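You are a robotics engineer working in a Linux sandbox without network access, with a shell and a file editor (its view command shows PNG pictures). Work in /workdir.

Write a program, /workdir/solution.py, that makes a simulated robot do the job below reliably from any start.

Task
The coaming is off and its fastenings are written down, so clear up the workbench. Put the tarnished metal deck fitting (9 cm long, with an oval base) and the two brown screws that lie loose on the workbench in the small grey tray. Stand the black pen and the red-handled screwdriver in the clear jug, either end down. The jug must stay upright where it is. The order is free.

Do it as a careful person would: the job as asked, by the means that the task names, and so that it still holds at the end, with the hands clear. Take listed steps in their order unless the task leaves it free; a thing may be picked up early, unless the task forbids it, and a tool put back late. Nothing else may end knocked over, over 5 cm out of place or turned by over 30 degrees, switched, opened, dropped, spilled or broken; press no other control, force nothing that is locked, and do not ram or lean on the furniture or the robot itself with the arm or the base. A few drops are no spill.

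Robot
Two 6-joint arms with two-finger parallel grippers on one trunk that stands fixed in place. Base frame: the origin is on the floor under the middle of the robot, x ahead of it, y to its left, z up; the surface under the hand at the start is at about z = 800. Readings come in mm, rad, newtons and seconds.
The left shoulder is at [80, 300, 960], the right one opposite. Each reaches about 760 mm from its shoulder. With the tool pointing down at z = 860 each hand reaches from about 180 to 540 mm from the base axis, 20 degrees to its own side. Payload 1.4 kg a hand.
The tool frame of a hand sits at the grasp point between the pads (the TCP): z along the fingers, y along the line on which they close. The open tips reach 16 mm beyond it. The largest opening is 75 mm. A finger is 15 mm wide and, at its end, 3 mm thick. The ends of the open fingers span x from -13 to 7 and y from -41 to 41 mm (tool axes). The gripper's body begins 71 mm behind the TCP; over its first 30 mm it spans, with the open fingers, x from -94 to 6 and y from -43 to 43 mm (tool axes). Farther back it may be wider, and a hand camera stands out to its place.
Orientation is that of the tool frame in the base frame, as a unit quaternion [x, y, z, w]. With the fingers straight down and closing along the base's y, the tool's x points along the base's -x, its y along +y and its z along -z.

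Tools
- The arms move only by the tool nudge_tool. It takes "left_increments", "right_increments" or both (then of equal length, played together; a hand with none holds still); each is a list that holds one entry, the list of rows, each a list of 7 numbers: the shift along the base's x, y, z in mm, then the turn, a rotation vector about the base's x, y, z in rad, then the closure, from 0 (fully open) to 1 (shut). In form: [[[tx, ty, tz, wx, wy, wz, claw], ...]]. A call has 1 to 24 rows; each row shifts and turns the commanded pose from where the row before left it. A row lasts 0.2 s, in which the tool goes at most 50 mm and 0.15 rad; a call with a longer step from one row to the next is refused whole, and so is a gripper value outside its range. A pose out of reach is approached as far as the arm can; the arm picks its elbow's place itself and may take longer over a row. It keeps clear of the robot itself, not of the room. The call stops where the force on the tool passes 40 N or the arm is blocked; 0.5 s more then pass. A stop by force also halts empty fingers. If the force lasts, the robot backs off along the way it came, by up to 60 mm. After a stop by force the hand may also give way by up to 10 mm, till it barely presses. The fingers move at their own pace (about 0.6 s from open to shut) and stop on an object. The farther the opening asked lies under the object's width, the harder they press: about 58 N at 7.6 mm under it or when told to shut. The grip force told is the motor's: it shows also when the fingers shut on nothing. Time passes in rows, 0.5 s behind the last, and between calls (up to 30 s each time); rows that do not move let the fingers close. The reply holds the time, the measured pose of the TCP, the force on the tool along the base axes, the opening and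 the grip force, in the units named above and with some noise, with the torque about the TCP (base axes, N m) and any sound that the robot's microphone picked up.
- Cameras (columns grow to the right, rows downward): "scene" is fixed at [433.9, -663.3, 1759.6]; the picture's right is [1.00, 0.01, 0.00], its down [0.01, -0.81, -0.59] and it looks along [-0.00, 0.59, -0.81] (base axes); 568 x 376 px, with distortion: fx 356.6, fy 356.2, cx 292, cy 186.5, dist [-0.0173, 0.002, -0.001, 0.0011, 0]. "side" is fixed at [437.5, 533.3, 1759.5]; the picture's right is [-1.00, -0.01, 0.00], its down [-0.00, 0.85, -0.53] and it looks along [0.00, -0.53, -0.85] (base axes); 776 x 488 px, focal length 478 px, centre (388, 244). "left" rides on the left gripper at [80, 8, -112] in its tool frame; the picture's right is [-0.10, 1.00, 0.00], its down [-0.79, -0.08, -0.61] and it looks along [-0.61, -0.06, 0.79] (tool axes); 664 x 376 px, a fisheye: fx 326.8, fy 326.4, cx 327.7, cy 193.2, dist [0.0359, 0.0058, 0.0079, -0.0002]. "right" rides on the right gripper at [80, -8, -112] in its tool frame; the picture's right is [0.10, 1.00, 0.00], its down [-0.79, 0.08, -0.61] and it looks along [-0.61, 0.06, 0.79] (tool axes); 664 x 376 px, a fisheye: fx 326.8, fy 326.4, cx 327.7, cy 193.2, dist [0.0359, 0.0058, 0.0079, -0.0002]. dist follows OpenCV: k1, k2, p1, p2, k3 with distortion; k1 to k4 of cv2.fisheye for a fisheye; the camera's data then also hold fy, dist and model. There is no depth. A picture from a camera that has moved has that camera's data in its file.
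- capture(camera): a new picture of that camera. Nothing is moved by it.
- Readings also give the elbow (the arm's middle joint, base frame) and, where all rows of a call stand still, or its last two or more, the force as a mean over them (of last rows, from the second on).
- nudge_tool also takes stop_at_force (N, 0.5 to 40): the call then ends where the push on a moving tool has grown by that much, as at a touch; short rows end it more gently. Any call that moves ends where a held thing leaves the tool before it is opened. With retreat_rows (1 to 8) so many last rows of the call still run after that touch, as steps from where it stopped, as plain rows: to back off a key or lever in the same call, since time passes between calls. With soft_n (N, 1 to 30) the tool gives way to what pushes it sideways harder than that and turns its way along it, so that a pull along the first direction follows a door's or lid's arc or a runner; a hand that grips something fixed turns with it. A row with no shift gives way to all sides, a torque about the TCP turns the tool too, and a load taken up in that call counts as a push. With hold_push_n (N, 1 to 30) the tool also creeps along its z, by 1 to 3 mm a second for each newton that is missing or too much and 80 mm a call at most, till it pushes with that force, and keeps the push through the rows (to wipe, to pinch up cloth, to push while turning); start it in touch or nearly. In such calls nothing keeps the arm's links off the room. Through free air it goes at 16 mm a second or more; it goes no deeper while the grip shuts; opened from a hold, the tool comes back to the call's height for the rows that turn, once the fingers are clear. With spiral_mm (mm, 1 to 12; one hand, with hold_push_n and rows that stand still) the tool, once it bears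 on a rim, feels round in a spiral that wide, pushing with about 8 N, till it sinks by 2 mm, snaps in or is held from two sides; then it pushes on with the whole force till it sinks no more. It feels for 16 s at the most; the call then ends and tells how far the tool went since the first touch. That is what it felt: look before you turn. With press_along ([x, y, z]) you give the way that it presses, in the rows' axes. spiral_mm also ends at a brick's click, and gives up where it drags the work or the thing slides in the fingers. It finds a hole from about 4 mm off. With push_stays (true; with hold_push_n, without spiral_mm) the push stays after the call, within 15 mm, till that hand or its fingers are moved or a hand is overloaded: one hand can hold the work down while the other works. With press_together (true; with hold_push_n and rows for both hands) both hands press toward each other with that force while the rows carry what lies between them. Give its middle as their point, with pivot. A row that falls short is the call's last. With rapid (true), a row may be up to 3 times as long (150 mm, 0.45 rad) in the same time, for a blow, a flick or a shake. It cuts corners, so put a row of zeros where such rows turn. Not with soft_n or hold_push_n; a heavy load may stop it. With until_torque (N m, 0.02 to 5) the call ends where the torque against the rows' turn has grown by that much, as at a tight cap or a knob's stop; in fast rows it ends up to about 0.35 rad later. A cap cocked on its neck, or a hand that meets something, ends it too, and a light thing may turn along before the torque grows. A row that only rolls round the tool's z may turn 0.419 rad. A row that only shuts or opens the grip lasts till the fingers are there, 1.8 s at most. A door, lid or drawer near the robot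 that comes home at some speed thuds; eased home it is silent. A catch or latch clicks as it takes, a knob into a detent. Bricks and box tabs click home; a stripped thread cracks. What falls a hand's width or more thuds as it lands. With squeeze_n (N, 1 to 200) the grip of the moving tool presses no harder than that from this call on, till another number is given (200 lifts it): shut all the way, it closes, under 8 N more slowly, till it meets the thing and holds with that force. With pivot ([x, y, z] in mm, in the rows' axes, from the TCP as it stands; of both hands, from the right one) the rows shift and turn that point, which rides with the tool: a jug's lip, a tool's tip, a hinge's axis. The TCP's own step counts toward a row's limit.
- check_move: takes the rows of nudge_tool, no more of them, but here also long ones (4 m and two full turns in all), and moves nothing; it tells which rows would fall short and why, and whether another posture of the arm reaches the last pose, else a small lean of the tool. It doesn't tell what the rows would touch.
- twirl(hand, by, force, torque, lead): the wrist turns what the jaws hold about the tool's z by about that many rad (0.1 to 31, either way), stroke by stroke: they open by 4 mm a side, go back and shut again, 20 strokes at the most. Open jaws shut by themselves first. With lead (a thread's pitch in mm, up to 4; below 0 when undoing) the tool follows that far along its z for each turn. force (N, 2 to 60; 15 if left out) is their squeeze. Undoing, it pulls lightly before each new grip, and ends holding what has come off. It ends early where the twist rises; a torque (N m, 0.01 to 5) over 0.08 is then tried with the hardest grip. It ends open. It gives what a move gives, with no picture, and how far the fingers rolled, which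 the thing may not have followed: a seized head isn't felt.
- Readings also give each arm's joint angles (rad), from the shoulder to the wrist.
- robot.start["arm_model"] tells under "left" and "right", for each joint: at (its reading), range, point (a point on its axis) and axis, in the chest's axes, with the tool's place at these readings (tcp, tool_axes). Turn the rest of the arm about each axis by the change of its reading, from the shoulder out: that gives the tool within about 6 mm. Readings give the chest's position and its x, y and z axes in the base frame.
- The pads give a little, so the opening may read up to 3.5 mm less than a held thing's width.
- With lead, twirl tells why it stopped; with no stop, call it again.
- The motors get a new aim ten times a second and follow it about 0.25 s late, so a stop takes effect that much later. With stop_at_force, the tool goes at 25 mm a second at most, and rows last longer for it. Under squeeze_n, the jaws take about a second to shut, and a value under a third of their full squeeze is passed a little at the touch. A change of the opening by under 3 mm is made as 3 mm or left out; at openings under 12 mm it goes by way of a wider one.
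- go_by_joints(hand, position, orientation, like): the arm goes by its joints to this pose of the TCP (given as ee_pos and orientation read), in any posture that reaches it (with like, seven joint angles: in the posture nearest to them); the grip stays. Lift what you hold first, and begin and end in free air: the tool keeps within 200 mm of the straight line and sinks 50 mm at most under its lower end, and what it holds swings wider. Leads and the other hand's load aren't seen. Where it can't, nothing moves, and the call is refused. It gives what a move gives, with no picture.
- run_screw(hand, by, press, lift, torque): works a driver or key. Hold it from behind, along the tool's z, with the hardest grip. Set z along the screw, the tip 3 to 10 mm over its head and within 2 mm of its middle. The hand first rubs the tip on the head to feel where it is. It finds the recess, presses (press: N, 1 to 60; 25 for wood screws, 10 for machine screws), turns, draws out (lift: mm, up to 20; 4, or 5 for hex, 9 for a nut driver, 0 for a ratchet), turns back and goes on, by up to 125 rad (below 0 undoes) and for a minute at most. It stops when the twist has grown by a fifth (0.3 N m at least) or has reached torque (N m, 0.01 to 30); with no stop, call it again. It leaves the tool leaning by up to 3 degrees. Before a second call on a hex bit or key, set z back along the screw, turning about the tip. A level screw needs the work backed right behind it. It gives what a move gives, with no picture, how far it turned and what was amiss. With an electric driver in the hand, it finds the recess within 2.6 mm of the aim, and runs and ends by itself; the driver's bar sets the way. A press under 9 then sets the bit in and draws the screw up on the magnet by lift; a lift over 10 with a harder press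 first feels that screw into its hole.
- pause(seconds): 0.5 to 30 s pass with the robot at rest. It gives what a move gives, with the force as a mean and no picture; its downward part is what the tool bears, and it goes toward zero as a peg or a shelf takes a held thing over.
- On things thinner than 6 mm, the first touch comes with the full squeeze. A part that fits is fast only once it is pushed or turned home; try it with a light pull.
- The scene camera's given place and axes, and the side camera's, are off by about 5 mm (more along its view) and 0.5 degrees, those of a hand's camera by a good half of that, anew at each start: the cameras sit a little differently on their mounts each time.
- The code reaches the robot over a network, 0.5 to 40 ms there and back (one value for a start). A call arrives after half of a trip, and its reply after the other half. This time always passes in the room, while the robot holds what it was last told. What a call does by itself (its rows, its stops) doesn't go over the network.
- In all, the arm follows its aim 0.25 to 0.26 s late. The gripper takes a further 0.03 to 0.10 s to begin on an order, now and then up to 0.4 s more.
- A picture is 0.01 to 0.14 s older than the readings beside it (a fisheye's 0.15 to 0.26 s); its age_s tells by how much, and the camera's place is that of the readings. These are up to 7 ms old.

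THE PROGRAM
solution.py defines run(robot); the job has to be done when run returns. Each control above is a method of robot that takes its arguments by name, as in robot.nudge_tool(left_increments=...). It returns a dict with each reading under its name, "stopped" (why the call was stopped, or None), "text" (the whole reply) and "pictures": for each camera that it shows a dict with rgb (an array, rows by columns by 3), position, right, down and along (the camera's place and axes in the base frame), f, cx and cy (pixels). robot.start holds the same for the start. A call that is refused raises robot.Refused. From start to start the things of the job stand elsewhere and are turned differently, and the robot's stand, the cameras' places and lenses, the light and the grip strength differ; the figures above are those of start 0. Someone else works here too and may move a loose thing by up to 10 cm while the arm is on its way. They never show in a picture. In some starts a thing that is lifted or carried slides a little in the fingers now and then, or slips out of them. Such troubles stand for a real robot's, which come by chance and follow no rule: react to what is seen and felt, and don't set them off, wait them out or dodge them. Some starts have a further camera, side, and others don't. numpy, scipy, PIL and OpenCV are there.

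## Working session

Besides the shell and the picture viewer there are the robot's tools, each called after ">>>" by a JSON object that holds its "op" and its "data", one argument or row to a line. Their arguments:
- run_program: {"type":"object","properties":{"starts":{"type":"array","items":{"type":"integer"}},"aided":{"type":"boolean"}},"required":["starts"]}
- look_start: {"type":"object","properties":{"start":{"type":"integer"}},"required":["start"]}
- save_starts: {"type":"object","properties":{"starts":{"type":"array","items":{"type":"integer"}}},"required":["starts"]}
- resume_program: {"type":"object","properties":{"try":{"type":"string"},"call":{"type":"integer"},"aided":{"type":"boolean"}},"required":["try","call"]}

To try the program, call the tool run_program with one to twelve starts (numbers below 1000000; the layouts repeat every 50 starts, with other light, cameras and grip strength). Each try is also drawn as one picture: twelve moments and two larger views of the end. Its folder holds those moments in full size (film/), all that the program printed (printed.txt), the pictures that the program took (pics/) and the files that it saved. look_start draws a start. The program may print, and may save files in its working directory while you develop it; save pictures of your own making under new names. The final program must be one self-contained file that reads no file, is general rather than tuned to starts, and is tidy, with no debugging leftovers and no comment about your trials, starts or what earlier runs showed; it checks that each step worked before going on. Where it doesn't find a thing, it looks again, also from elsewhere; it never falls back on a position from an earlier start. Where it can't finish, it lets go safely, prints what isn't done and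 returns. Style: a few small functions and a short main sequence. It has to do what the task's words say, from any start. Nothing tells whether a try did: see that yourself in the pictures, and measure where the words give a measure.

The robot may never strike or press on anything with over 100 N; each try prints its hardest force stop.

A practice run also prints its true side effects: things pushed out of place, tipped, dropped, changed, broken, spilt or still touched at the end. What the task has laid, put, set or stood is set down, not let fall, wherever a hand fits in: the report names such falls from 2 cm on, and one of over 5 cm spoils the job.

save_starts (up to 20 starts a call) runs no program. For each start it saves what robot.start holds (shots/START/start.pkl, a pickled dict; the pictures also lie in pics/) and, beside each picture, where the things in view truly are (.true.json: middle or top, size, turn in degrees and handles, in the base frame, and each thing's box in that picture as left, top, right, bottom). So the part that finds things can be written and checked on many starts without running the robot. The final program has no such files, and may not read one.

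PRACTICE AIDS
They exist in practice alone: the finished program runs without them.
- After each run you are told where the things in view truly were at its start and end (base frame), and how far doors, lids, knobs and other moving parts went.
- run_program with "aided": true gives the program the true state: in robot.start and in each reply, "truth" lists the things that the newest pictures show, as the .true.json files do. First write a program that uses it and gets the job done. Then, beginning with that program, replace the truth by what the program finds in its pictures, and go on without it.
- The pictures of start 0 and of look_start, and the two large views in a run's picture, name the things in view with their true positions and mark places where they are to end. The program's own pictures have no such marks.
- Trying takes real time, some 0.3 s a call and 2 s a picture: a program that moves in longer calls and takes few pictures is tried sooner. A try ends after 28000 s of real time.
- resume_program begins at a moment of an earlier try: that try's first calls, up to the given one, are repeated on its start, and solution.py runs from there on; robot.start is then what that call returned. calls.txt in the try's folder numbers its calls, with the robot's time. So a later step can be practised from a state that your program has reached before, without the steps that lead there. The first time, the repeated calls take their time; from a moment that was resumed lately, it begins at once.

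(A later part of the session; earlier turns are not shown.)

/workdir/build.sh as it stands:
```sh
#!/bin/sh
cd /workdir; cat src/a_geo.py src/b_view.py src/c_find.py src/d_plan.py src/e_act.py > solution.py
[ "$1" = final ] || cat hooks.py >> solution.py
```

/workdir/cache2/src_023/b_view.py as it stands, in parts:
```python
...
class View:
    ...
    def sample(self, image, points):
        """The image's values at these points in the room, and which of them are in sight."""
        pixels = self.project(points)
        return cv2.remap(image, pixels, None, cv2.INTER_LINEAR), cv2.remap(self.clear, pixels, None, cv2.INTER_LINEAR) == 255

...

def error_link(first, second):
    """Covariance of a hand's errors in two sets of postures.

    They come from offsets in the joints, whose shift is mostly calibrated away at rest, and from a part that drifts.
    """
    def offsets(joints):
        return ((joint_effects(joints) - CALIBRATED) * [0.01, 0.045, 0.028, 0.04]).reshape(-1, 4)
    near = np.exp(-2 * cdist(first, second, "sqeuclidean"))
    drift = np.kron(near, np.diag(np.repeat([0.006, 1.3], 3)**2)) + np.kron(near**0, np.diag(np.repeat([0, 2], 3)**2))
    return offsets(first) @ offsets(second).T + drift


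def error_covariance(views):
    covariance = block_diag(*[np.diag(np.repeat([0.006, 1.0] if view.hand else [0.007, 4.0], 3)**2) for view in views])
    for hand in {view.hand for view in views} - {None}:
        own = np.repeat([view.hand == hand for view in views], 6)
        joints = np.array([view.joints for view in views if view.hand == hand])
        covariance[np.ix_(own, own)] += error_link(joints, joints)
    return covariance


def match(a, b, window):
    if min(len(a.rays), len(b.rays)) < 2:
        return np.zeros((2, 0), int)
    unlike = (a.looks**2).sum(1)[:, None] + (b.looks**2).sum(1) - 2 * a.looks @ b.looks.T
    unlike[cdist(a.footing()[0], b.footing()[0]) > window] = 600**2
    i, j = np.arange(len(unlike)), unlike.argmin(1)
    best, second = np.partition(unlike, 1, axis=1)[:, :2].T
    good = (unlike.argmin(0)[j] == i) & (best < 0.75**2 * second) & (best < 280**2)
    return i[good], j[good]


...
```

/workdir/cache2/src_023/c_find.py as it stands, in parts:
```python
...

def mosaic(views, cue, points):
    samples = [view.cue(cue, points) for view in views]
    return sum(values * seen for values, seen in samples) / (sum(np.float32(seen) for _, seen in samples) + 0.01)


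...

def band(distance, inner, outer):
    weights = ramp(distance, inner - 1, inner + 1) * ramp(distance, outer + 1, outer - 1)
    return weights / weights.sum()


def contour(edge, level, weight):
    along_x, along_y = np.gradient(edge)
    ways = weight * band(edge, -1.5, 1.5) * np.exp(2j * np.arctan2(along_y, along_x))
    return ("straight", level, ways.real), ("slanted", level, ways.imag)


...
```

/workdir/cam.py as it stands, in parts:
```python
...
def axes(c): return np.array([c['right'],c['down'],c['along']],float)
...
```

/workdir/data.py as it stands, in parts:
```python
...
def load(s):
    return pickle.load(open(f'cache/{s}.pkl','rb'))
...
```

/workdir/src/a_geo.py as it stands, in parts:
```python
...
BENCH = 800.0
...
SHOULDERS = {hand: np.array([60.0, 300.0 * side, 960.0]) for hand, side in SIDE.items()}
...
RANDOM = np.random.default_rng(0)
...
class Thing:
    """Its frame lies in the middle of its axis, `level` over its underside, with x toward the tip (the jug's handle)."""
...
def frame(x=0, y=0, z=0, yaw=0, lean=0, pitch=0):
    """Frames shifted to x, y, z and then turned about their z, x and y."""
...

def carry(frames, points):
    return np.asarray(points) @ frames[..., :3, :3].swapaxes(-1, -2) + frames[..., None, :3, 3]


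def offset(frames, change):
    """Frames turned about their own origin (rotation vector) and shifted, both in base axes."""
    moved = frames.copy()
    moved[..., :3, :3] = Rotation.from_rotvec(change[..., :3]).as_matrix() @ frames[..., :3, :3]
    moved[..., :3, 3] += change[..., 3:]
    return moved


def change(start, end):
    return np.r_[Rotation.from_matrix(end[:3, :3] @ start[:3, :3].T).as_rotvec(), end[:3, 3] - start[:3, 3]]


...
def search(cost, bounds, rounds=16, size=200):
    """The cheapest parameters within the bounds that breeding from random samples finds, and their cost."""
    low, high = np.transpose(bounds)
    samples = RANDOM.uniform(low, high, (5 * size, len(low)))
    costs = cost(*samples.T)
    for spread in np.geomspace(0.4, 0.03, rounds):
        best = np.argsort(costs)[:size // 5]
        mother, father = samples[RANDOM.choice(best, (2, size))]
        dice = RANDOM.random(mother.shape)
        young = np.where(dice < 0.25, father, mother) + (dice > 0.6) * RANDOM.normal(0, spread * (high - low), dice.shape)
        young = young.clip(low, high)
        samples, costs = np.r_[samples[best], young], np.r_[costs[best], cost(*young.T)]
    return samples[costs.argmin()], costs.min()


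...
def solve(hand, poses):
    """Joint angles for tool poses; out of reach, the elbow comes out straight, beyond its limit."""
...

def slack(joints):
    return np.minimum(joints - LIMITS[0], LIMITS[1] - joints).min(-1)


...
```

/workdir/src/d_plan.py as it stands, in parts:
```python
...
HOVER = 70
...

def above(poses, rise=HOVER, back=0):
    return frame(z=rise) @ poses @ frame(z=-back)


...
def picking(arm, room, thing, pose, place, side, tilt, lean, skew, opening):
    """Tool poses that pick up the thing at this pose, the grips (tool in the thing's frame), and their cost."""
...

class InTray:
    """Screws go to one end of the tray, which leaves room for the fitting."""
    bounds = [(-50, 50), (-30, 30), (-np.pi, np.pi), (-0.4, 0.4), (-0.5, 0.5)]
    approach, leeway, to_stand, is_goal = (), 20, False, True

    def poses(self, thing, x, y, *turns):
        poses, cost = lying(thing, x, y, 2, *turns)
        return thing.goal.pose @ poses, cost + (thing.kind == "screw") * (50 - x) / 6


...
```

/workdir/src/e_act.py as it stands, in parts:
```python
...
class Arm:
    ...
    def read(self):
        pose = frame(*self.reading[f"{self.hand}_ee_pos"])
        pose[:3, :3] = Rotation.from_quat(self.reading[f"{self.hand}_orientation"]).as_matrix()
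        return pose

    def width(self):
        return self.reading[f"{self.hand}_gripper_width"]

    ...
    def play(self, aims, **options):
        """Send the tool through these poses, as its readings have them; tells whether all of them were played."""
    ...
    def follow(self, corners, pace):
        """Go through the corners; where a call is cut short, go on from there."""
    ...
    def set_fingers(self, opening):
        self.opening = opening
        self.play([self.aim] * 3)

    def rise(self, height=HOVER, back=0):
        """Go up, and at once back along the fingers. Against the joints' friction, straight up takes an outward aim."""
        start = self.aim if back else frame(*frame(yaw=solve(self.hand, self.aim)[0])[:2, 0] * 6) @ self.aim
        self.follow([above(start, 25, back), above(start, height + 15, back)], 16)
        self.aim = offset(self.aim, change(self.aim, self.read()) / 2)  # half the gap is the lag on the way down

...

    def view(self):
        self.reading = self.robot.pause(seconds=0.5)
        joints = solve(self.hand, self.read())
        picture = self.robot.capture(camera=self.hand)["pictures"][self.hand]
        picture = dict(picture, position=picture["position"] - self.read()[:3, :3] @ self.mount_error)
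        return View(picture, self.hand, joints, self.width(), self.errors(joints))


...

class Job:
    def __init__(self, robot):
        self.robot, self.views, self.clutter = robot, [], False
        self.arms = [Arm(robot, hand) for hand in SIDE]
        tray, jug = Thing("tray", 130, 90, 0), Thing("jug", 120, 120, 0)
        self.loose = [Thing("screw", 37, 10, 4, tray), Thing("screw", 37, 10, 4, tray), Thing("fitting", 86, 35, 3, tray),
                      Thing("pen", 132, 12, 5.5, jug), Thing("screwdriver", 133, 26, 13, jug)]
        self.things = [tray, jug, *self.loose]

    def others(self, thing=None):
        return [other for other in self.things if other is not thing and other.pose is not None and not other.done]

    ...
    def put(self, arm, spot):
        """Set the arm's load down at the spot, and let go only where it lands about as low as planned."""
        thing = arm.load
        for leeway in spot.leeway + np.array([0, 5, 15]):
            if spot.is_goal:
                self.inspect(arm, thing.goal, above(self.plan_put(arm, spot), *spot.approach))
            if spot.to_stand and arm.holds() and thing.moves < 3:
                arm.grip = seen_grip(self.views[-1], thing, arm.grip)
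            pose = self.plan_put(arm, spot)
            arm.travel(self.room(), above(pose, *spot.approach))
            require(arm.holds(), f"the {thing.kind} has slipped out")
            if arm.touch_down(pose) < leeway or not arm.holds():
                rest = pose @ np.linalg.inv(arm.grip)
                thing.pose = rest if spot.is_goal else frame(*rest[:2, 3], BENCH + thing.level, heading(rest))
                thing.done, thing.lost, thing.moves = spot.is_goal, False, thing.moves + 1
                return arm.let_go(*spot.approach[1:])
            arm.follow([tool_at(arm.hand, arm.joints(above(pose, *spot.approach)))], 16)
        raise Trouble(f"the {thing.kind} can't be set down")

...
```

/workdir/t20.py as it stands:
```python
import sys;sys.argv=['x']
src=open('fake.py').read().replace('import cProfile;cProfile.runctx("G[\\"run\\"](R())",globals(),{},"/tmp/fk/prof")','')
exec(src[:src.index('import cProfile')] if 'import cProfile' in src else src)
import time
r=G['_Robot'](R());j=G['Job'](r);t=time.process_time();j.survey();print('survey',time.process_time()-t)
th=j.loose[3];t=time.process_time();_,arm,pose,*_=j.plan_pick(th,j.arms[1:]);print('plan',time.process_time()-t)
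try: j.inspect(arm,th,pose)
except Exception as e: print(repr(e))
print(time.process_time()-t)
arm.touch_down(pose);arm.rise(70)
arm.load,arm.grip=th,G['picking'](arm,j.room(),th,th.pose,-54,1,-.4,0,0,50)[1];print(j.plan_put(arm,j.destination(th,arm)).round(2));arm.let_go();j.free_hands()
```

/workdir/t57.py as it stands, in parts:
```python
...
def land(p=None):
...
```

```bash
cd /workdir; python3 - <<'E'
s=open('src/e_act.py').read()
old=s[s.index("    def rise(self"):s.index("    def view(self)")]
new='''    def lifted(self, height):
        """The aim, raised. Against the joints' friction, straight up takes an outward aim."""
        outward = frame(yaw=solve(self.hand, self.aim)[0])[:2, 0]
        return frame(*outward * height / 4, height) @ self.aim

    def rise(self, height=HOVER, back=0):
        """Go straight up, and then also back along the fingers."""
        self.follow([self.lifted(24), above(self.lifted(24), height - 9, back)], 16)
        self.aim = offset(self.aim, change(self.aim, self.read()) / 2)  # half the gap is the lag on the way down

    def let_go(self, back=0):
        """Take the arm's weight off the load, so that the hand doesn't drop as it opens; then open and rise."""
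        reach = np.linalg.norm(self.aim[:2, 3] - SHOULDERS[self.hand][:2])
        self.play([self.lifted(reach / 42)] * 2)
        self.load = None
        self.set_fingers(self.width() + 14)
        self.rise(HOVER, back)

'''
s=s.replace(old,new)
open('src/e_act.py','w').write(s)
E
./build.sh; python3 - <<'E'
import re,glob,ast,numpy as np
for d in sorted(glob.glob('/workdir/runs/024_start*')):
    L=[l for l in open(d+'/moves.txt') if 'nudge' in l]
    rows=[]
    for l in L:
        m=re.match(r"([\d.]+) nudge_tool \[\('(\w+)_increments', (\d+)\)\] (.*)",l)
        t,h,n,r=m.groups(); r=ast.literal_eval(r); rows.append((float(t),h,int(n),np.array(r[1]),r[2],r[3]))
    out=[]
    for a,b,c in zip(rows,rows[1:],rows[2:]):
        if a[2]==5 and b[2]==2 and c[5]>a[5]+8:
            sh=np.array([60,300 if a[1]=='left' else -300])
            out.append('%sr%.0f %d,%d'%('J' if a[3][2]>900 else '',np.linalg.norm(a[3][:2]-sh),(b[3]-a[3])[2],(c[3]-a[3])[2]))
    print(d[-7:],' | '.join(out))
E
```

```text
start51 r507 0,0 | r512 0,0 | r463 0,0 | Jr483 0,-3 | r228 0,0 | Jr481 1,0
start54 r501 1,2 | r485 1,0 | r499 0,0 | r479 1,0 | Jr642 0,-3 | r428 1,1 | Jr628 0,1
start61 r394 0,0 | r374 0,2 | r396 0,0 | Jr662 0,-4 | r425 0,0 | Jr635 0,1
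start66 r387 0,0 | r391 1,1 | r375 1,1 | Jr578 0,-6 | Jr580 0,0 | r391 0,0
start70 r431 1,1 | r409 1,1 | r432 0,0 | Jr655 1,-1 | r458 0,0 | Jr653 0,0 | r415 1,0
start71 r437 1,1 | r441 0,0 | r475 0,0 | r402 1,1 | Jr643 0,-4 | Jr624 0,-3
start76 r345 1,2 | r342 0,0 | r333 1,1 | r275 1,2 | Jr539 1,-2 | Jr546 1,1
start78 r440 0,2 | r436 0,0 | r409 0,0 | r396 1,0 | Jr455 1,-1 | Jr466 0,0
start80 r488 0,2 | r486 1,-1 | r447 1,1 | r463 1,2 | Jr607 0,-5 | r425 0,0 | Jr611 0,0
start82 r519 0,-1 | r517 1,1 | r477 1,0 | Jr587 0,0 | r347 1,2 | Jr580 0,-1
start84 r422 1,1 | r441 0,3 | r415 1,0 | r409 0,1 | Jr581 0,0 | Jr583 0,0
start89 r445 1,1 | r453 1,1 | r439 0,1 | r433 1,2 | Jr628 0,0 | r342 0,0 | Jr626 1,1
```

```bash
cd /workdir; for s in 78 71 76 61; do echo == $s; grep -E "find tray|plan_put InTray|MOVED (old|screw tray|fair)|landed (screw |fit)" runs/024_start$s/events.txt | cut -c1-110; done
```

```text
== 78
  44.2 find tray v2 0.61 (467,191|17) off(0,-1,-1) z816 
  92.0 plan_put InTray (491,206,820|h-68 t12 l15) 3.4 clear 16
  97.3    MOVED old bronze screw [512. 276. 986.] by 259
  97.3 find tray v15 0.87 (467,192|20) off(0,0,2) z816 reg 0.4deg 1.0mm
  97.3 plan_put InTray (489,213,820|h-65 t11 l14) 3.4 clear 17
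 106.8    MOVED old bronze screw [494. 214. 809.] by 149
 106.8   landed screw true-est [-1.  5.  0.] z 809.0 tilt 15
 110.8    MOVED screw tray [464. 189. 816.] by 4
 134.2 plan_put InTray (485,200,820|h20 t14 l-1) 7.5 clear 17
 138.3    MOVED old bronze screw [449.  96. 976.] by 173
 138.3 find tray v17 0.99 (464,190|17) off(0,1,-1) z816 reg 0.6deg 1.2mm
 138.3 plan_put InTray (480,183,820|h87 t7 l-4) 6.3 clear 16
 149.8    MOVED old bronze screw [481. 185. 809.] by 32
 149.8   landed screw true-est [-1. -1.  1.] z 809.0 tilt 8
 153.8    MOVED old bronze screw [490. 212. 809.] by 4
 185.0 plan_put InTray (440,183,823|h17 t30 l1) 10.0 clear 8
 190.6    MOVED fairlead [438.  98. 972.] by 285
 190.6 find tray v19 0.92 (462,189|17) off(1,0,-1) z816 reg 0.6deg 1.7mm
 190.6 plan_put InTray (442,183,824|h7 t30 l3) 9.8 clear 9
 199.2    MOVED fairlead [469. 186. 834.] by 167
 199.2   landed fitting true-est [ 1.  1. 16.] z 834.0 tilt 6
 203.2    MOVED fairlead [467. 185. 829.] by 5
 402.7 find tray v25 0.59 (462,188|17) off(0,-1,-1) z816 
== 71
  44.3 find tray v2 0.71 (591,280|160) off(0,0,-1) z816 
  92.1 plan_put InTray (558,290,819|h-20 t13 l2) 3.2 clear 17
  96.8    MOVED old bronze screw [554. 376. 981.] by 256
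  96.8    MOVED screw tray [527. 323. 816.] by 77
  96.8 find tray v15 0.76 (546,317|160) off(19,-6,0) z816 reg 0.7deg 1.5mm
 100.0    MOVED old bronze screw [525. 430. 984.] by 61
 100.0 find tray v16 1.00 (527,323|160) off(0,0,0) z816 reg 0.2deg 0.2mm
 104.2    MOVED old bronze screw [509. 422. 981.] by 18
 104.2 find tray v17 1.00 (527,323|160) off(0,0,0) z816 reg 0.2deg 0.8mm
 104.2 plan_put InTray (494,336,821|h-19 t9 l-0) 3.0 clear 17
 114.5    MOVED old bronze screw [496. 335. 809.] by 127
 114.5   landed screw true-est [-1.  1.  0.] z 809.0 tilt 34
 142.2 plan_put InTray (496,338,819|h-20 t7 l8) 5.9 clear 18
 146.7    MOVED old bronze screw [502. 418. 979.] by 8
 146.7 find tray v19 0.96 (527,324|160) off(-1,1,0) z816 reg 0.2deg 1.3mm
 146.7 plan_put InTray (496,340,819|h-23 t6 l3) 6.0 clear 16
 156.5    MOVED old bronze screw [502. 340. 808.] by 8
 156.5   landed screw true-est [ 3. -1. -1.] z 808.0 tilt 63
 160.5    MOVED old bronze screw [493. 326. 809.] by 9
 160.5    MOVED screw tray [526. 318. 816.] by 5
 184.6 plan_put InTray (536,321,822|h-20 t13 l0) 8.6 clear 10
 189.2    MOVED fairlead [508. 405. 984.] by 369
 189.2 find tray v21 1.01 (525,319|160) off(-1,1,-1) z816 reg 0.2deg 0.5mm
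 189.2 plan_put InTray (533,316,821|h-20 t14 l1) 8.9 clear 9
 198.5    MOVED fairlead [531. 317. 832.] by 177
 198.5   landed fitting true-est [-1. -0. 17.] z 832.0 tilt 3
 202.5    MOVED fairlead [533. 319. 829.] by 4
 393.1 find tray v28 0.70 (525,318|160) off(-1,0,-1) z816 
== 76
  45.4 find tray v2 0.74 (395,263|86) off(-3,-1,-1) z816 
 100.2 plan_put InTray (398,298,818|h-94 t0 l-1) 2.7 clear 18
 109.7    MOVED old bronze screw [483. 251. 990.] by 267
 109.7 find tray v15 1.09 (395,263|86) off(-3,-1,-1) z816 reg 0.6deg 2.3mm
 109.7 plan_put InTray (402,298,819|h-94 t0 l6) 2.7 clear 18
 119.3    MOVED old bronze screw [405. 297. 809.] by 178
 119.3   landed screw true-est [ 2. -1.  4.] z 809.0 tilt 39
 123.4    MOVED old bronze screw [401. 298. 808.] by 4
 123.4    MOVED screw tray [394. 265. 816.] by 4
 152.2 plan_put InTray (397,295,819|h-94 t2 l1) 5.7 clear 19
 160.9    MOVED old bronze screw [476. 250. 995.] by 9
 160.9 find tray v17 1.07 (392,265|86) off(-2,0,-1) z816 reg 0.3deg 0.7mm
 160.9 plan_put InTray (397,300,819|h-93 t2 l2) 5.7 clear 18
 169.0    MOVED old bronze screw [402. 302. 817.] by 10
 169.0   landed screw true-est [ 2. -3. -3.] z 810.0 tilt 43
 173.1    MOVED old bronze screw [390. 303. 808.] by 12
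 200.3 plan_put InTray (392,253,823|h86 t14 l-0) 8.6 clear 10
 208.9    MOVED fairlead [474. 256. 994.] by 256
 208.9 find tray v19 1.06 (391,265|86) off(-3,0,-1) z816 reg 0.5deg 1.8mm
 208.9 plan_put InTray (389,249,823|h86 t15 l1) 8.5 clear 10
 218.1    MOVED fairlead [394. 268. 834.] by 179
 218.1   landed fitting true-est [ 4.  6. 20.] z 834.0 tilt 3
 222.2    MOVED fairlead [405. 266. 828.] by 13
 418.9 find tray v25 0.74 (391,264|86) off(-3,-1,-1) z816 
== 61
  44.8 find tray v2 0.66 (461,275|100) off(4,0,-1) z816 
  92.3 plan_put InTray (460,310,819|h-80 t1 l5) 2.8 clear 18
  99.3    MOVED old bronze screw [532. 244. 978.] by 246
  99.3 find tray v15 1.03 (460,276|100) off(3,1,-1) z816 reg 0.8deg 1.6mm
  99.3 plan_put InTray (455,310,819|h-79 t1 l1) 2.7 clear 18
 109.5    MOVED old bronze screw [454. 305. 808.] by 182
 109.5   landed screw true-est [-2. -4.  2.] z 808.0 tilt 54
 136.9 plan_put InTray (458,310,819|h-79 t10 l7) 5.9 clear 18
 143.3    MOVED old bronze screw [530. 250. 989.] by 13
 143.3 find tray v17 1.02 (456,275|100) off(3,0,-2) z816 reg 0.3deg 0.5mm
 143.3 plan_put InTray (435,300,820|h14 t10 l12) 5.8 clear 15
 156.1    MOVED old bronze screw [430. 303. 810.] by 24
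 156.1   landed screw true-est [-8. -2.  3.] z 810.0 tilt 15
 160.2    MOVED screw tray [454. 272. 816.] by 4
 188.0 plan_put InTray (454,284,825|h-65 t40 l-7) 10.1 clear 8
 194.1    MOVED fairlead [522. 339. 981.] by 248
 194.1 find tray v19 0.95 (457,273|100) off(3,1,-2) z816 reg 0.5deg 1.5mm
 194.1 plan_put InTray (455,284,824|h-91 t38 l5) 10.0 clear 8
 205.2    MOVED fairlead [453. 262. 827.] by 185
 205.2   landed fitting true-est [-6. -5. 19.] z 827.0 tilt 5
 410.6 find tray v26 0.64 (458,271|100) off(4,-1,-2) z816 
```

View /workdir/runs/024_start78/film.png

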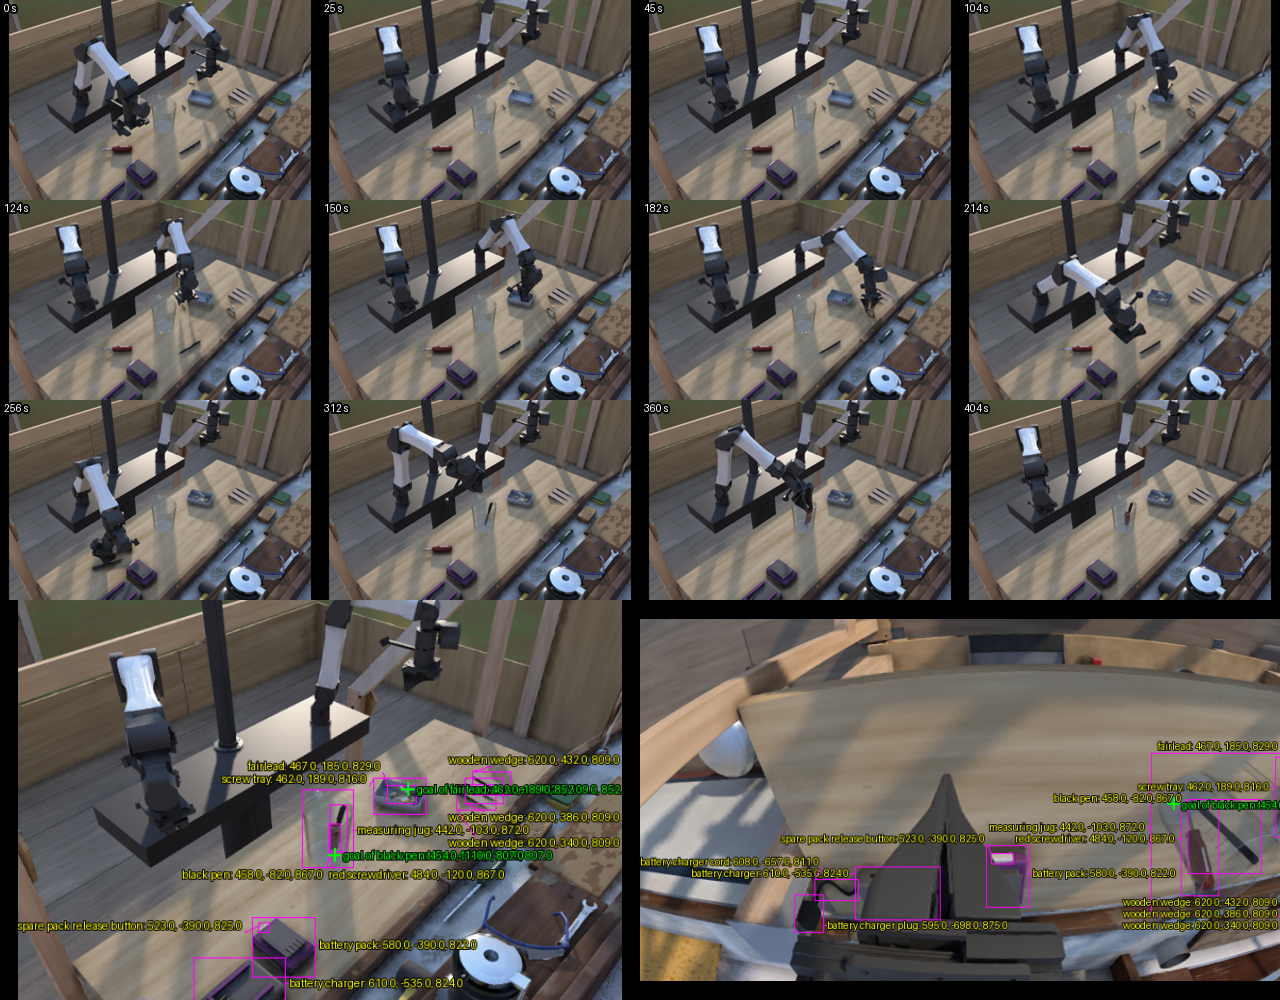

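```bash
cd /workdir; cat > t65.py <<'E'
import pickle,glob,sys,numpy as np
for d in sorted(sum([glob.glob(f'runs/{p}_start*') for p in sys.argv[1:]],[])):
    V,T,F=pickle.load(open(d+'/log.pkl','rb'))[:3]
    def last(nm):
        for t,tr,h in T[::-1]:
            c=[x for x in tr or [] if x['name']==nm]
            if c: return c[0]
    f=last('fairlead');tr=last('screw tray');a=np.radians(tr['yaw']);dx=np.subtract(f['centre'],tr['centre'])[:2]@[[np.cos(a),-np.sin(a)],[np.sin(a),np.cos(a)]]
    print(d[5:],dx.round(),f['centre'][2],f['tilt'],f['foot_top_z'],end=' | ')
E
python3 t65.py 021 022 023 024
```

```text
021_start16 [-10.  13.] 827.0 26 [799.0, 856.0] | 021_start17 [16.  6.] 828.0 9 [798.0, 858.0] | 021_start68 [-4.  3.] 828.0 7 [799.0, 857.0] | 021_start69 [  1. -10.] 824.0 3 [800.0, 849.0] | 021_start72 [-2.  1.] 830.0 10 [799.0, 861.0] | 021_start73 [-12.  -4.] 824.0 3 [800.0, 849.0] | 022_start1 [7. 7.] 824.0 3 [800.0, 849.0] | 022_start2 [-1.  6.] 824.0 3 [800.0, 849.0] | 022_start24 [11. -8.] 827.0 22 [799.0, 855.0] | 022_start25 [ 2. -5.] 826.0 13 [800.0, 853.0] | 022_start26 [ -3. -14.] 827.0 28 [798.0, 856.0] | 022_start27 [ 8. -2.] 829.0 8 [799.0, 859.0] | 022_start28 [-11.   2.] 819.0 85 [799.0, 838.0] | 022_start29 [-3.  9.] 824.0 3 [800.0, 849.0] | 023_start30 [9. 1.] 824.0 3 [800.0, 849.0] | 023_start31 [8. 6.] 827.0 7 [799.0, 855.0] | 023_start32 [12.  5.] 824.0 3 [800.0, 849.0] | 023_start33 [-15.  -6.] 826.0 5 [799.0, 853.0] | 023_start34 [ 3. 15.] 827.0 20 [799.0, 855.0] | 023_start35 [0. 2.] 829.0 12 [798.0, 861.0] | 023_start36 [-4.  6.] 826.0 4 [799.0, 853.0] | 023_start37 [3. 8.] 829.0 12 [798.0, 861.0] | 023_start38 [-16.   0.] 828.0 22 [799.0, 856.0] | 023_start39 [11.  1.] 829.0 8 [800.0, 859.0] | 024_start51 [  9. -11.] 824.0 3 [800.0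, 849.0] | 024_start54 [-21. -13.] 824.0 3 [800.0, 849.0] | 024_start61 [10. -3.] 827.0 4 [800.0, 853.0] | 024_start66 [-6.  3.] 820.0 86 [799.0, 840.0] | 024_start70 [15.  9.] 820.0 86 [801.0, 839.0] | 024_start71 [6. 3.] 829.0 11 [798.0, 861.0] | 024_start76 [-2. 11.] 828.0 24 [799.0, 856.0] | 024_start78 [ 4. -5.] 829.0 11 [798.0, 861.0] | 024_start80 [15.  3.] 824.0 3 [800.0, 849.0] | 024_start82 [ -1. -10.] 824.0 3 [800.0, 849.0] | 024_start84 [ -1. -14.] 824.0 3 [800.0, 849.0] | 024_start89 [16.  1.] 824.0 3 [800.0, 849.0] | 
```

```bash
cd /workdir; python3 - <<'E'
s=open('src/d_plan.py').read()
s=s.replace('"""Screws go to one end of the tray, which leaves room for the fitting."""','"""Screws go to one corner of the tray, which leaves room for the fitting."""')
s=s.replace('(thing.kind == "screw") * (50 - x) / 6','(thing.kind == "screw") * (65 - x - y) / 6')
open('src/d_plan.py','w').write(s)
s=open('src/b_view.py').read()
s=s.replace('''    drift = np.kron(near, np.diag(np.repeat([0.006, 1.3], 3)**2)) + np.kron(near**0, np.diag(np.repeat([0, 2], 3)**2))
''','''    drift = np.kron(near, spread(0.006, 1.3)) + np.kron(np.ones_like(near), spread(0, 2))
''')
s=s.replace('''def error_link(first''','''def spread(turn, shift):
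    return np.diag(np.repeat([turn, shift], 3)**2)


def error_link(first''')
s=s.replace("np.diag(np.repeat([0.006, 1.0] if view.hand else [0.007, 4.0], 3)**2) for view","spread(0.006, 1.0) if view.hand else spread(0.007, 4.0) for view")
open('src/b_view.py','w').write(s)
s=open('src/a_geo.py').read()
s=s.replace("for spread in np.geomspace","for scatter in np.geomspace").replace("RANDOM.normal(0, spread * (high","RANDOM.normal(0, scatter * (high")
open('src/a_geo.py','w').write(s)
s=open('src/e_act.py').read()
s=s.replace('''                return arm.let_go(*spot.approach[1:])
''','''                arm.let_go(*spot.approach[1:])
                return
''')
open('src/e_act.py','w').write(s)
E
./build.sh final; awk 'length>120 {print FILENAME":"FNR": "length": "$0}' src/*.py; python3 -m pyflakes solution.py 2>&1 | head
```

```text
src/a_geo.py:28: 121:     """Its frame lies in the middle of its axis, `level` over its underside, with x toward the tip (the jug's handle)."""
src/a_geo.py:103: 123:         young = np.where(dice < 0.25, father, mother) + (dice > 0.6) * RANDOM.normal(0, scatter * (high - low), dice.shape)
src/a_geo.py:144: 122:     A stretched arm strays far from its readings, above all when fast: so the elbow stays bent, and slow near the stretch.
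src/a_geo.py:153: 125:     return [offset(path[i], (place - i) * change(*path[i:i + 2])) for place, i in zip(places, np.int32(np.ceil(places) - 1))]
src/b_view.py:68: 125:         return cv2.remap(image, pixels, None, cv2.INTER_LINEAR), cv2.remap(self.clear, pixels, None, cv2.INTER_LINEAR) == 255
src/c_find.py:42: 134:         return [("red", 13, band(handle, -13, 0) - band(handle, 1, 10)), ("pale", 13, 0.4 * (band(shaft, -4, 0) - band(shaft, 3, 8)))]
src/c_find.py:45: 127:         return [("black", 6, band(edge, -8, 0) - band(edge, 1, 7)), ("odd", 6, -0.4 * band(edge, 8, 18)), *contour(edge, 6, 1)]
src/c_find.py:68: 121:         score = sum(cv2.matchTemplate(image, np.float32(layer[2]), cv2.TM_CCORR) for image, layer in zip(images, layers))
src/c_find.py:122: 121:     inside, outside = [view.sample(view.smooth, carry(frames, side))[0] for side in (points - outward, points + outward)]
src/c_find.py:149: 125:     (_, kept), (values, sagged) = [search(cost, [sag, (-12, 16), (-3, 3), (-0.06, 0.06)]) for sag in ((-0.1, 0.1), (0.1, 1))]
src/d_plan.py:132: 129:         again = picking(self.next_arm, self.room, thing, frame(x, y, BENCH + thing.level, yaw), *grip, 0, 0, thing.width + 36)[2]
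src/d_plan.py:148: 122:     """A tool pose near the next one from which the hand's camera sees the thing well, past the fingers and their load."""
src/d_plan.py:162: 123:         framing = ((values[4] - 0.38) / 0.06)**2 + ((np.abs(values[5]) - aside) / 0.15)**2 + ((values[3] - wanted) / 25)**2
src/d_plan.py:166: 123:     values, least = search(cost, [(-np.pi, np.pi), (-0.5, 0.8), (-0.4, 0.4), (150, 480), (0.2, 0.5), (-0.7, 0.7)], 12, 150)
src/e_act.py:136: 122:         self.loose = [Thing("screw", 37, 10, 4, tray), Thing("screw", 37, 10, 4, tray), Thing("fitting", 86, 35, 3, tray),
python3.13: No module named pyflakes
```

```bash
cd /workdir; python3 - <<'E'
def edit(f,pairs):
    s=open(f).read()
    for a,b in pairs:
        assert s.count(a)==1,(f,a,s.count(a))
        s=s.replace(a,b)
    open(f,'w').write(s)
edit('src/a_geo.py',[
('''    """Its frame lies in the middle of its axis, `level` over its underside, with x toward the tip (the jug's handle)."""''',
 '''    """Its frame lies in the middle of its axis, `level` over its underside, with x toward its tip or handle."""'''),
('''        young = np.where(dice < 0.25, father, mother) + (dice > 0.6) * RANDOM.normal(0, scatter * (high - low), dice.shape)
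        young = young.clip(low, high)
''','''        mutation = (dice > 0.6) * RANDOM.normal(0, scatter * (high - low), dice.shape)
        young = np.clip(np.where(dice < 0.25, father, mother) + mutation, low, high)
'''),
("A stretched arm strays far from its readings, above all when fast: so the elbow stays bent, and slow near the stretch.",
 "A stretched arm strays from its readings, above all when fast: so the elbow stays bent, and slow near the stretch."),
('''    return [offset(path[i], (place - i) * change(*path[i:i + 2])) for place, i in zip(places, np.int32(np.ceil(places) - 1))]
''','''    legs = np.ceil(places).astype(int) - 1
    return [offset(path[leg], (place - leg) * change(*path[leg:leg + 2])) for place, leg in zip(places, legs)]
'''),
('''def carry(frames, points):
''','''def carry(frames, points):
    """Points given in the frames' own axes, in base axes."""
'''),
('''def change(start, end):
''','''def change(start, end):
    """The turn and shift that `offset` needs to get from one pose to another."""
'''),
('''def slack(joints):
''','''def slack(joints):
    """How far the tightest joint is from its limit."""
'''),
])
edit('src/b_view.py',[
('''        return cv2.remap(image, pixels, None, cv2.INTER_LINEAR), cv2.remap(self.clear, pixels, None, cv2.INTER_LINEAR) == 255
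''','''        values, clear = [cv2.remap(layer, pixels, None, cv2.INTER_LINEAR) for layer in (image, self.clear)]
        return values, clear == 255
'''),
('''def match(a, b, window):
''','''def match(a, b, window):
    """The indices of the marks that look alike in two views and lie within the window of each other."""
'''),
('''def spread(turn, shift):
''','''def spread(turn, shift):
    """The covariance of an error with these standard deviations."""
'''),
])
edit('src/c_find.py',[
('''band(handle, -13, 0) - band(handle, 1, 10)), ("pale"''','''band(handle, -13, 0) - band(handle, 1, 10)),
                ("pale"'''),
('''-0.4 * band(edge, 8, 18)), *contour(edge, 6, 1)]''','''-0.4 * band(edge, 8, 18)),
                *contour(edge, 6, 1)]'''),
('''        score = sum(cv2.matchTemplate(image, np.float32(layer[2]), cv2.TM_CCORR) for image, layer in zip(images, layers))
''','''        score = sum(cv2.matchTemplate(image, np.float32(weights), cv2.TM_CCORR)
                    for image, (_, _, weights) in zip(images, layers))
'''),
('''[view.sample(view.smooth, carry(frames, side))[0] for side in (points - outward, points + outward)]''',
 '''[view.sample(view.smooth, carry(frames, points + side * outward))[0] for side in (-1, 1)]'''),
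('''    (_, kept), (values, sagged) = [search(cost, [sag, (-12, 16), (-3, 3), (-0.06, 0.06)]) for sag in ((-0.1, 0.1), (0.1, 1))]
''','''    play = [(-12, 16), (-3, 3), (-0.06, 0.06)]
    (_, kept), (values, sagged) = search(cost, [(-0.1, 0.1), *play]), search(cost, [(0.1, 1), *play])
'''),
('''def mosaic(views, cue, points):
''','''def mosaic(views, cue, points):
    """The mean of a cue over the views that show each point."""
'''),
('''def band(distance, inner, outer):
''','''def band(distance, inner, outer):
    """Weights that average over the points between two distances from an edge."""
'''),
('''def contour(edge, level, weight):
''','''def contour(edge, level, weight):
    """Weights for edges in the picture that run along this one."""
'''),
])
edit('src/d_plan.py',[
('''        again = picking(self.next_arm, self.room, thing, frame(x, y, BENCH + thing.level, yaw), *grip, 0, 0, thing.width + 36)[2]
''','''        rest = frame(x, y, BENCH + thing.level, yaw)
        again = picking(self.next_arm, self.room, thing, rest, *grip, 0, 0, thing.width + 36)[2]
'''),
('''"""A tool pose near the next one from which the hand's camera sees the thing well, past the fingers and their load."""''',
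 '''"""A tool pose near the next one from which the hand's camera sees the thing, past the fingers and their load."""'''),
('''        framing = ((values[4] - 0.38) / 0.06)**2 + ((np.abs(values[5]) - aside) / 0.15)**2 + ((values[3] - wanted) / 25)**2
''','''        distance, down, across = values[3:]
        framing = ((down - 0.38) / 0.06)**2 + ((np.abs(across) - aside) / 0.15)**2 + ((distance - wanted) / 25)**2
'''),
('''    values, least = search(cost, [(-np.pi, np.pi), (-0.5, 0.8), (-0.4, 0.4), (150, 480), (0.2, 0.5), (-0.7, 0.7)], 12, 150)
''','''    bounds = [(-np.pi, np.pi), (-0.5, 0.8), (-0.4, 0.4), (150, 480), (0.2, 0.5), (-0.7, 0.7)]
    values, least = search(cost, bounds, 12, 150)
'''),
('''def above(poses, rise=HOVER, back=0):
''','''def above(poses, rise=HOVER, back=0):
    """Tool poses raised, and drawn back along the fingers."""
'''),
('''class InTray:
''','''# A spot is a way to put a thing down: the poses it allows and their cost, how the hand approaches (see `above`),
# and how much higher than planned the thing may land.

class InTray:
'''),
])
edit('src/e_act.py',[
('''        self.loose = [Thing("screw", 37, 10, 4, tray), Thing("screw", 37, 10, 4, tray), Thing("fitting", 86, 35, 3, tray),
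                      Thing("pen", 132, 12, 5.5, jug), Thing("screwdriver", 133, 26, 13, jug)]
''','''        self.loose = [Thing("screw", 37, 10, 4, tray), Thing("screw", 37, 10, 4, tray),
                      Thing("fitting", 86, 35, 3, tray),
                      Thing("pen", 132, 12, 5.5, jug), Thing("screwdriver", 133, 26, 13, jug)]
'''),
('''class Job:
''','''class Job:
    """What is known about the bench, and the steps that clear it."""

'''),
])
E
./build.sh final; awk 'length>120 {print FILENAME":"FNR": "length": "$0}' src/*.py; python3 - <<'E'
import ast,re
s=open('/workdir/solution.py').read();t=ast.parse(s)
names=[n.name for n in ast.walk(t) if isinstance(n,(ast.FunctionDef,ast.ClassDef))]+[x.id for n in t.body if isinstance(n,ast.Assign) for tg in n.targets for x in ast.walk(tg) if isinstance(x,ast.Name)]+[a.asname or a.name for n in t.body if isinstance(n,(ast.Import,ast.ImportFrom)) for a in n.names]
print([n for n in set(names) if len(re.findall(r'\b'+n+r'\b',s))<2])
E
./build.sh; export OMP_NUM_THREADS=1 OPENBLAS_NUM_THREADS=1; timeout 500 python3 t20.py 2>&1 | tail -8; rm -f events.txt moves.txt log.pkl
```

```text
[]
survey 26.651916078000003
plan 2.6964976699999994
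4.631158149999997
[[-3.1000e-01 -7.4000e-01  6.0000e-01  6.1186e+02]
 [-4.0000e-01  6.7000e-01  6.2000e-01 -3.2000e-01]
 [-8.6000e-01 -5.0000e-02 -5.0000e-01  9.3175e+02]
 [ 0.0000e+00  0.0000e+00  0.0000e+00  1.0000e+00]]
```

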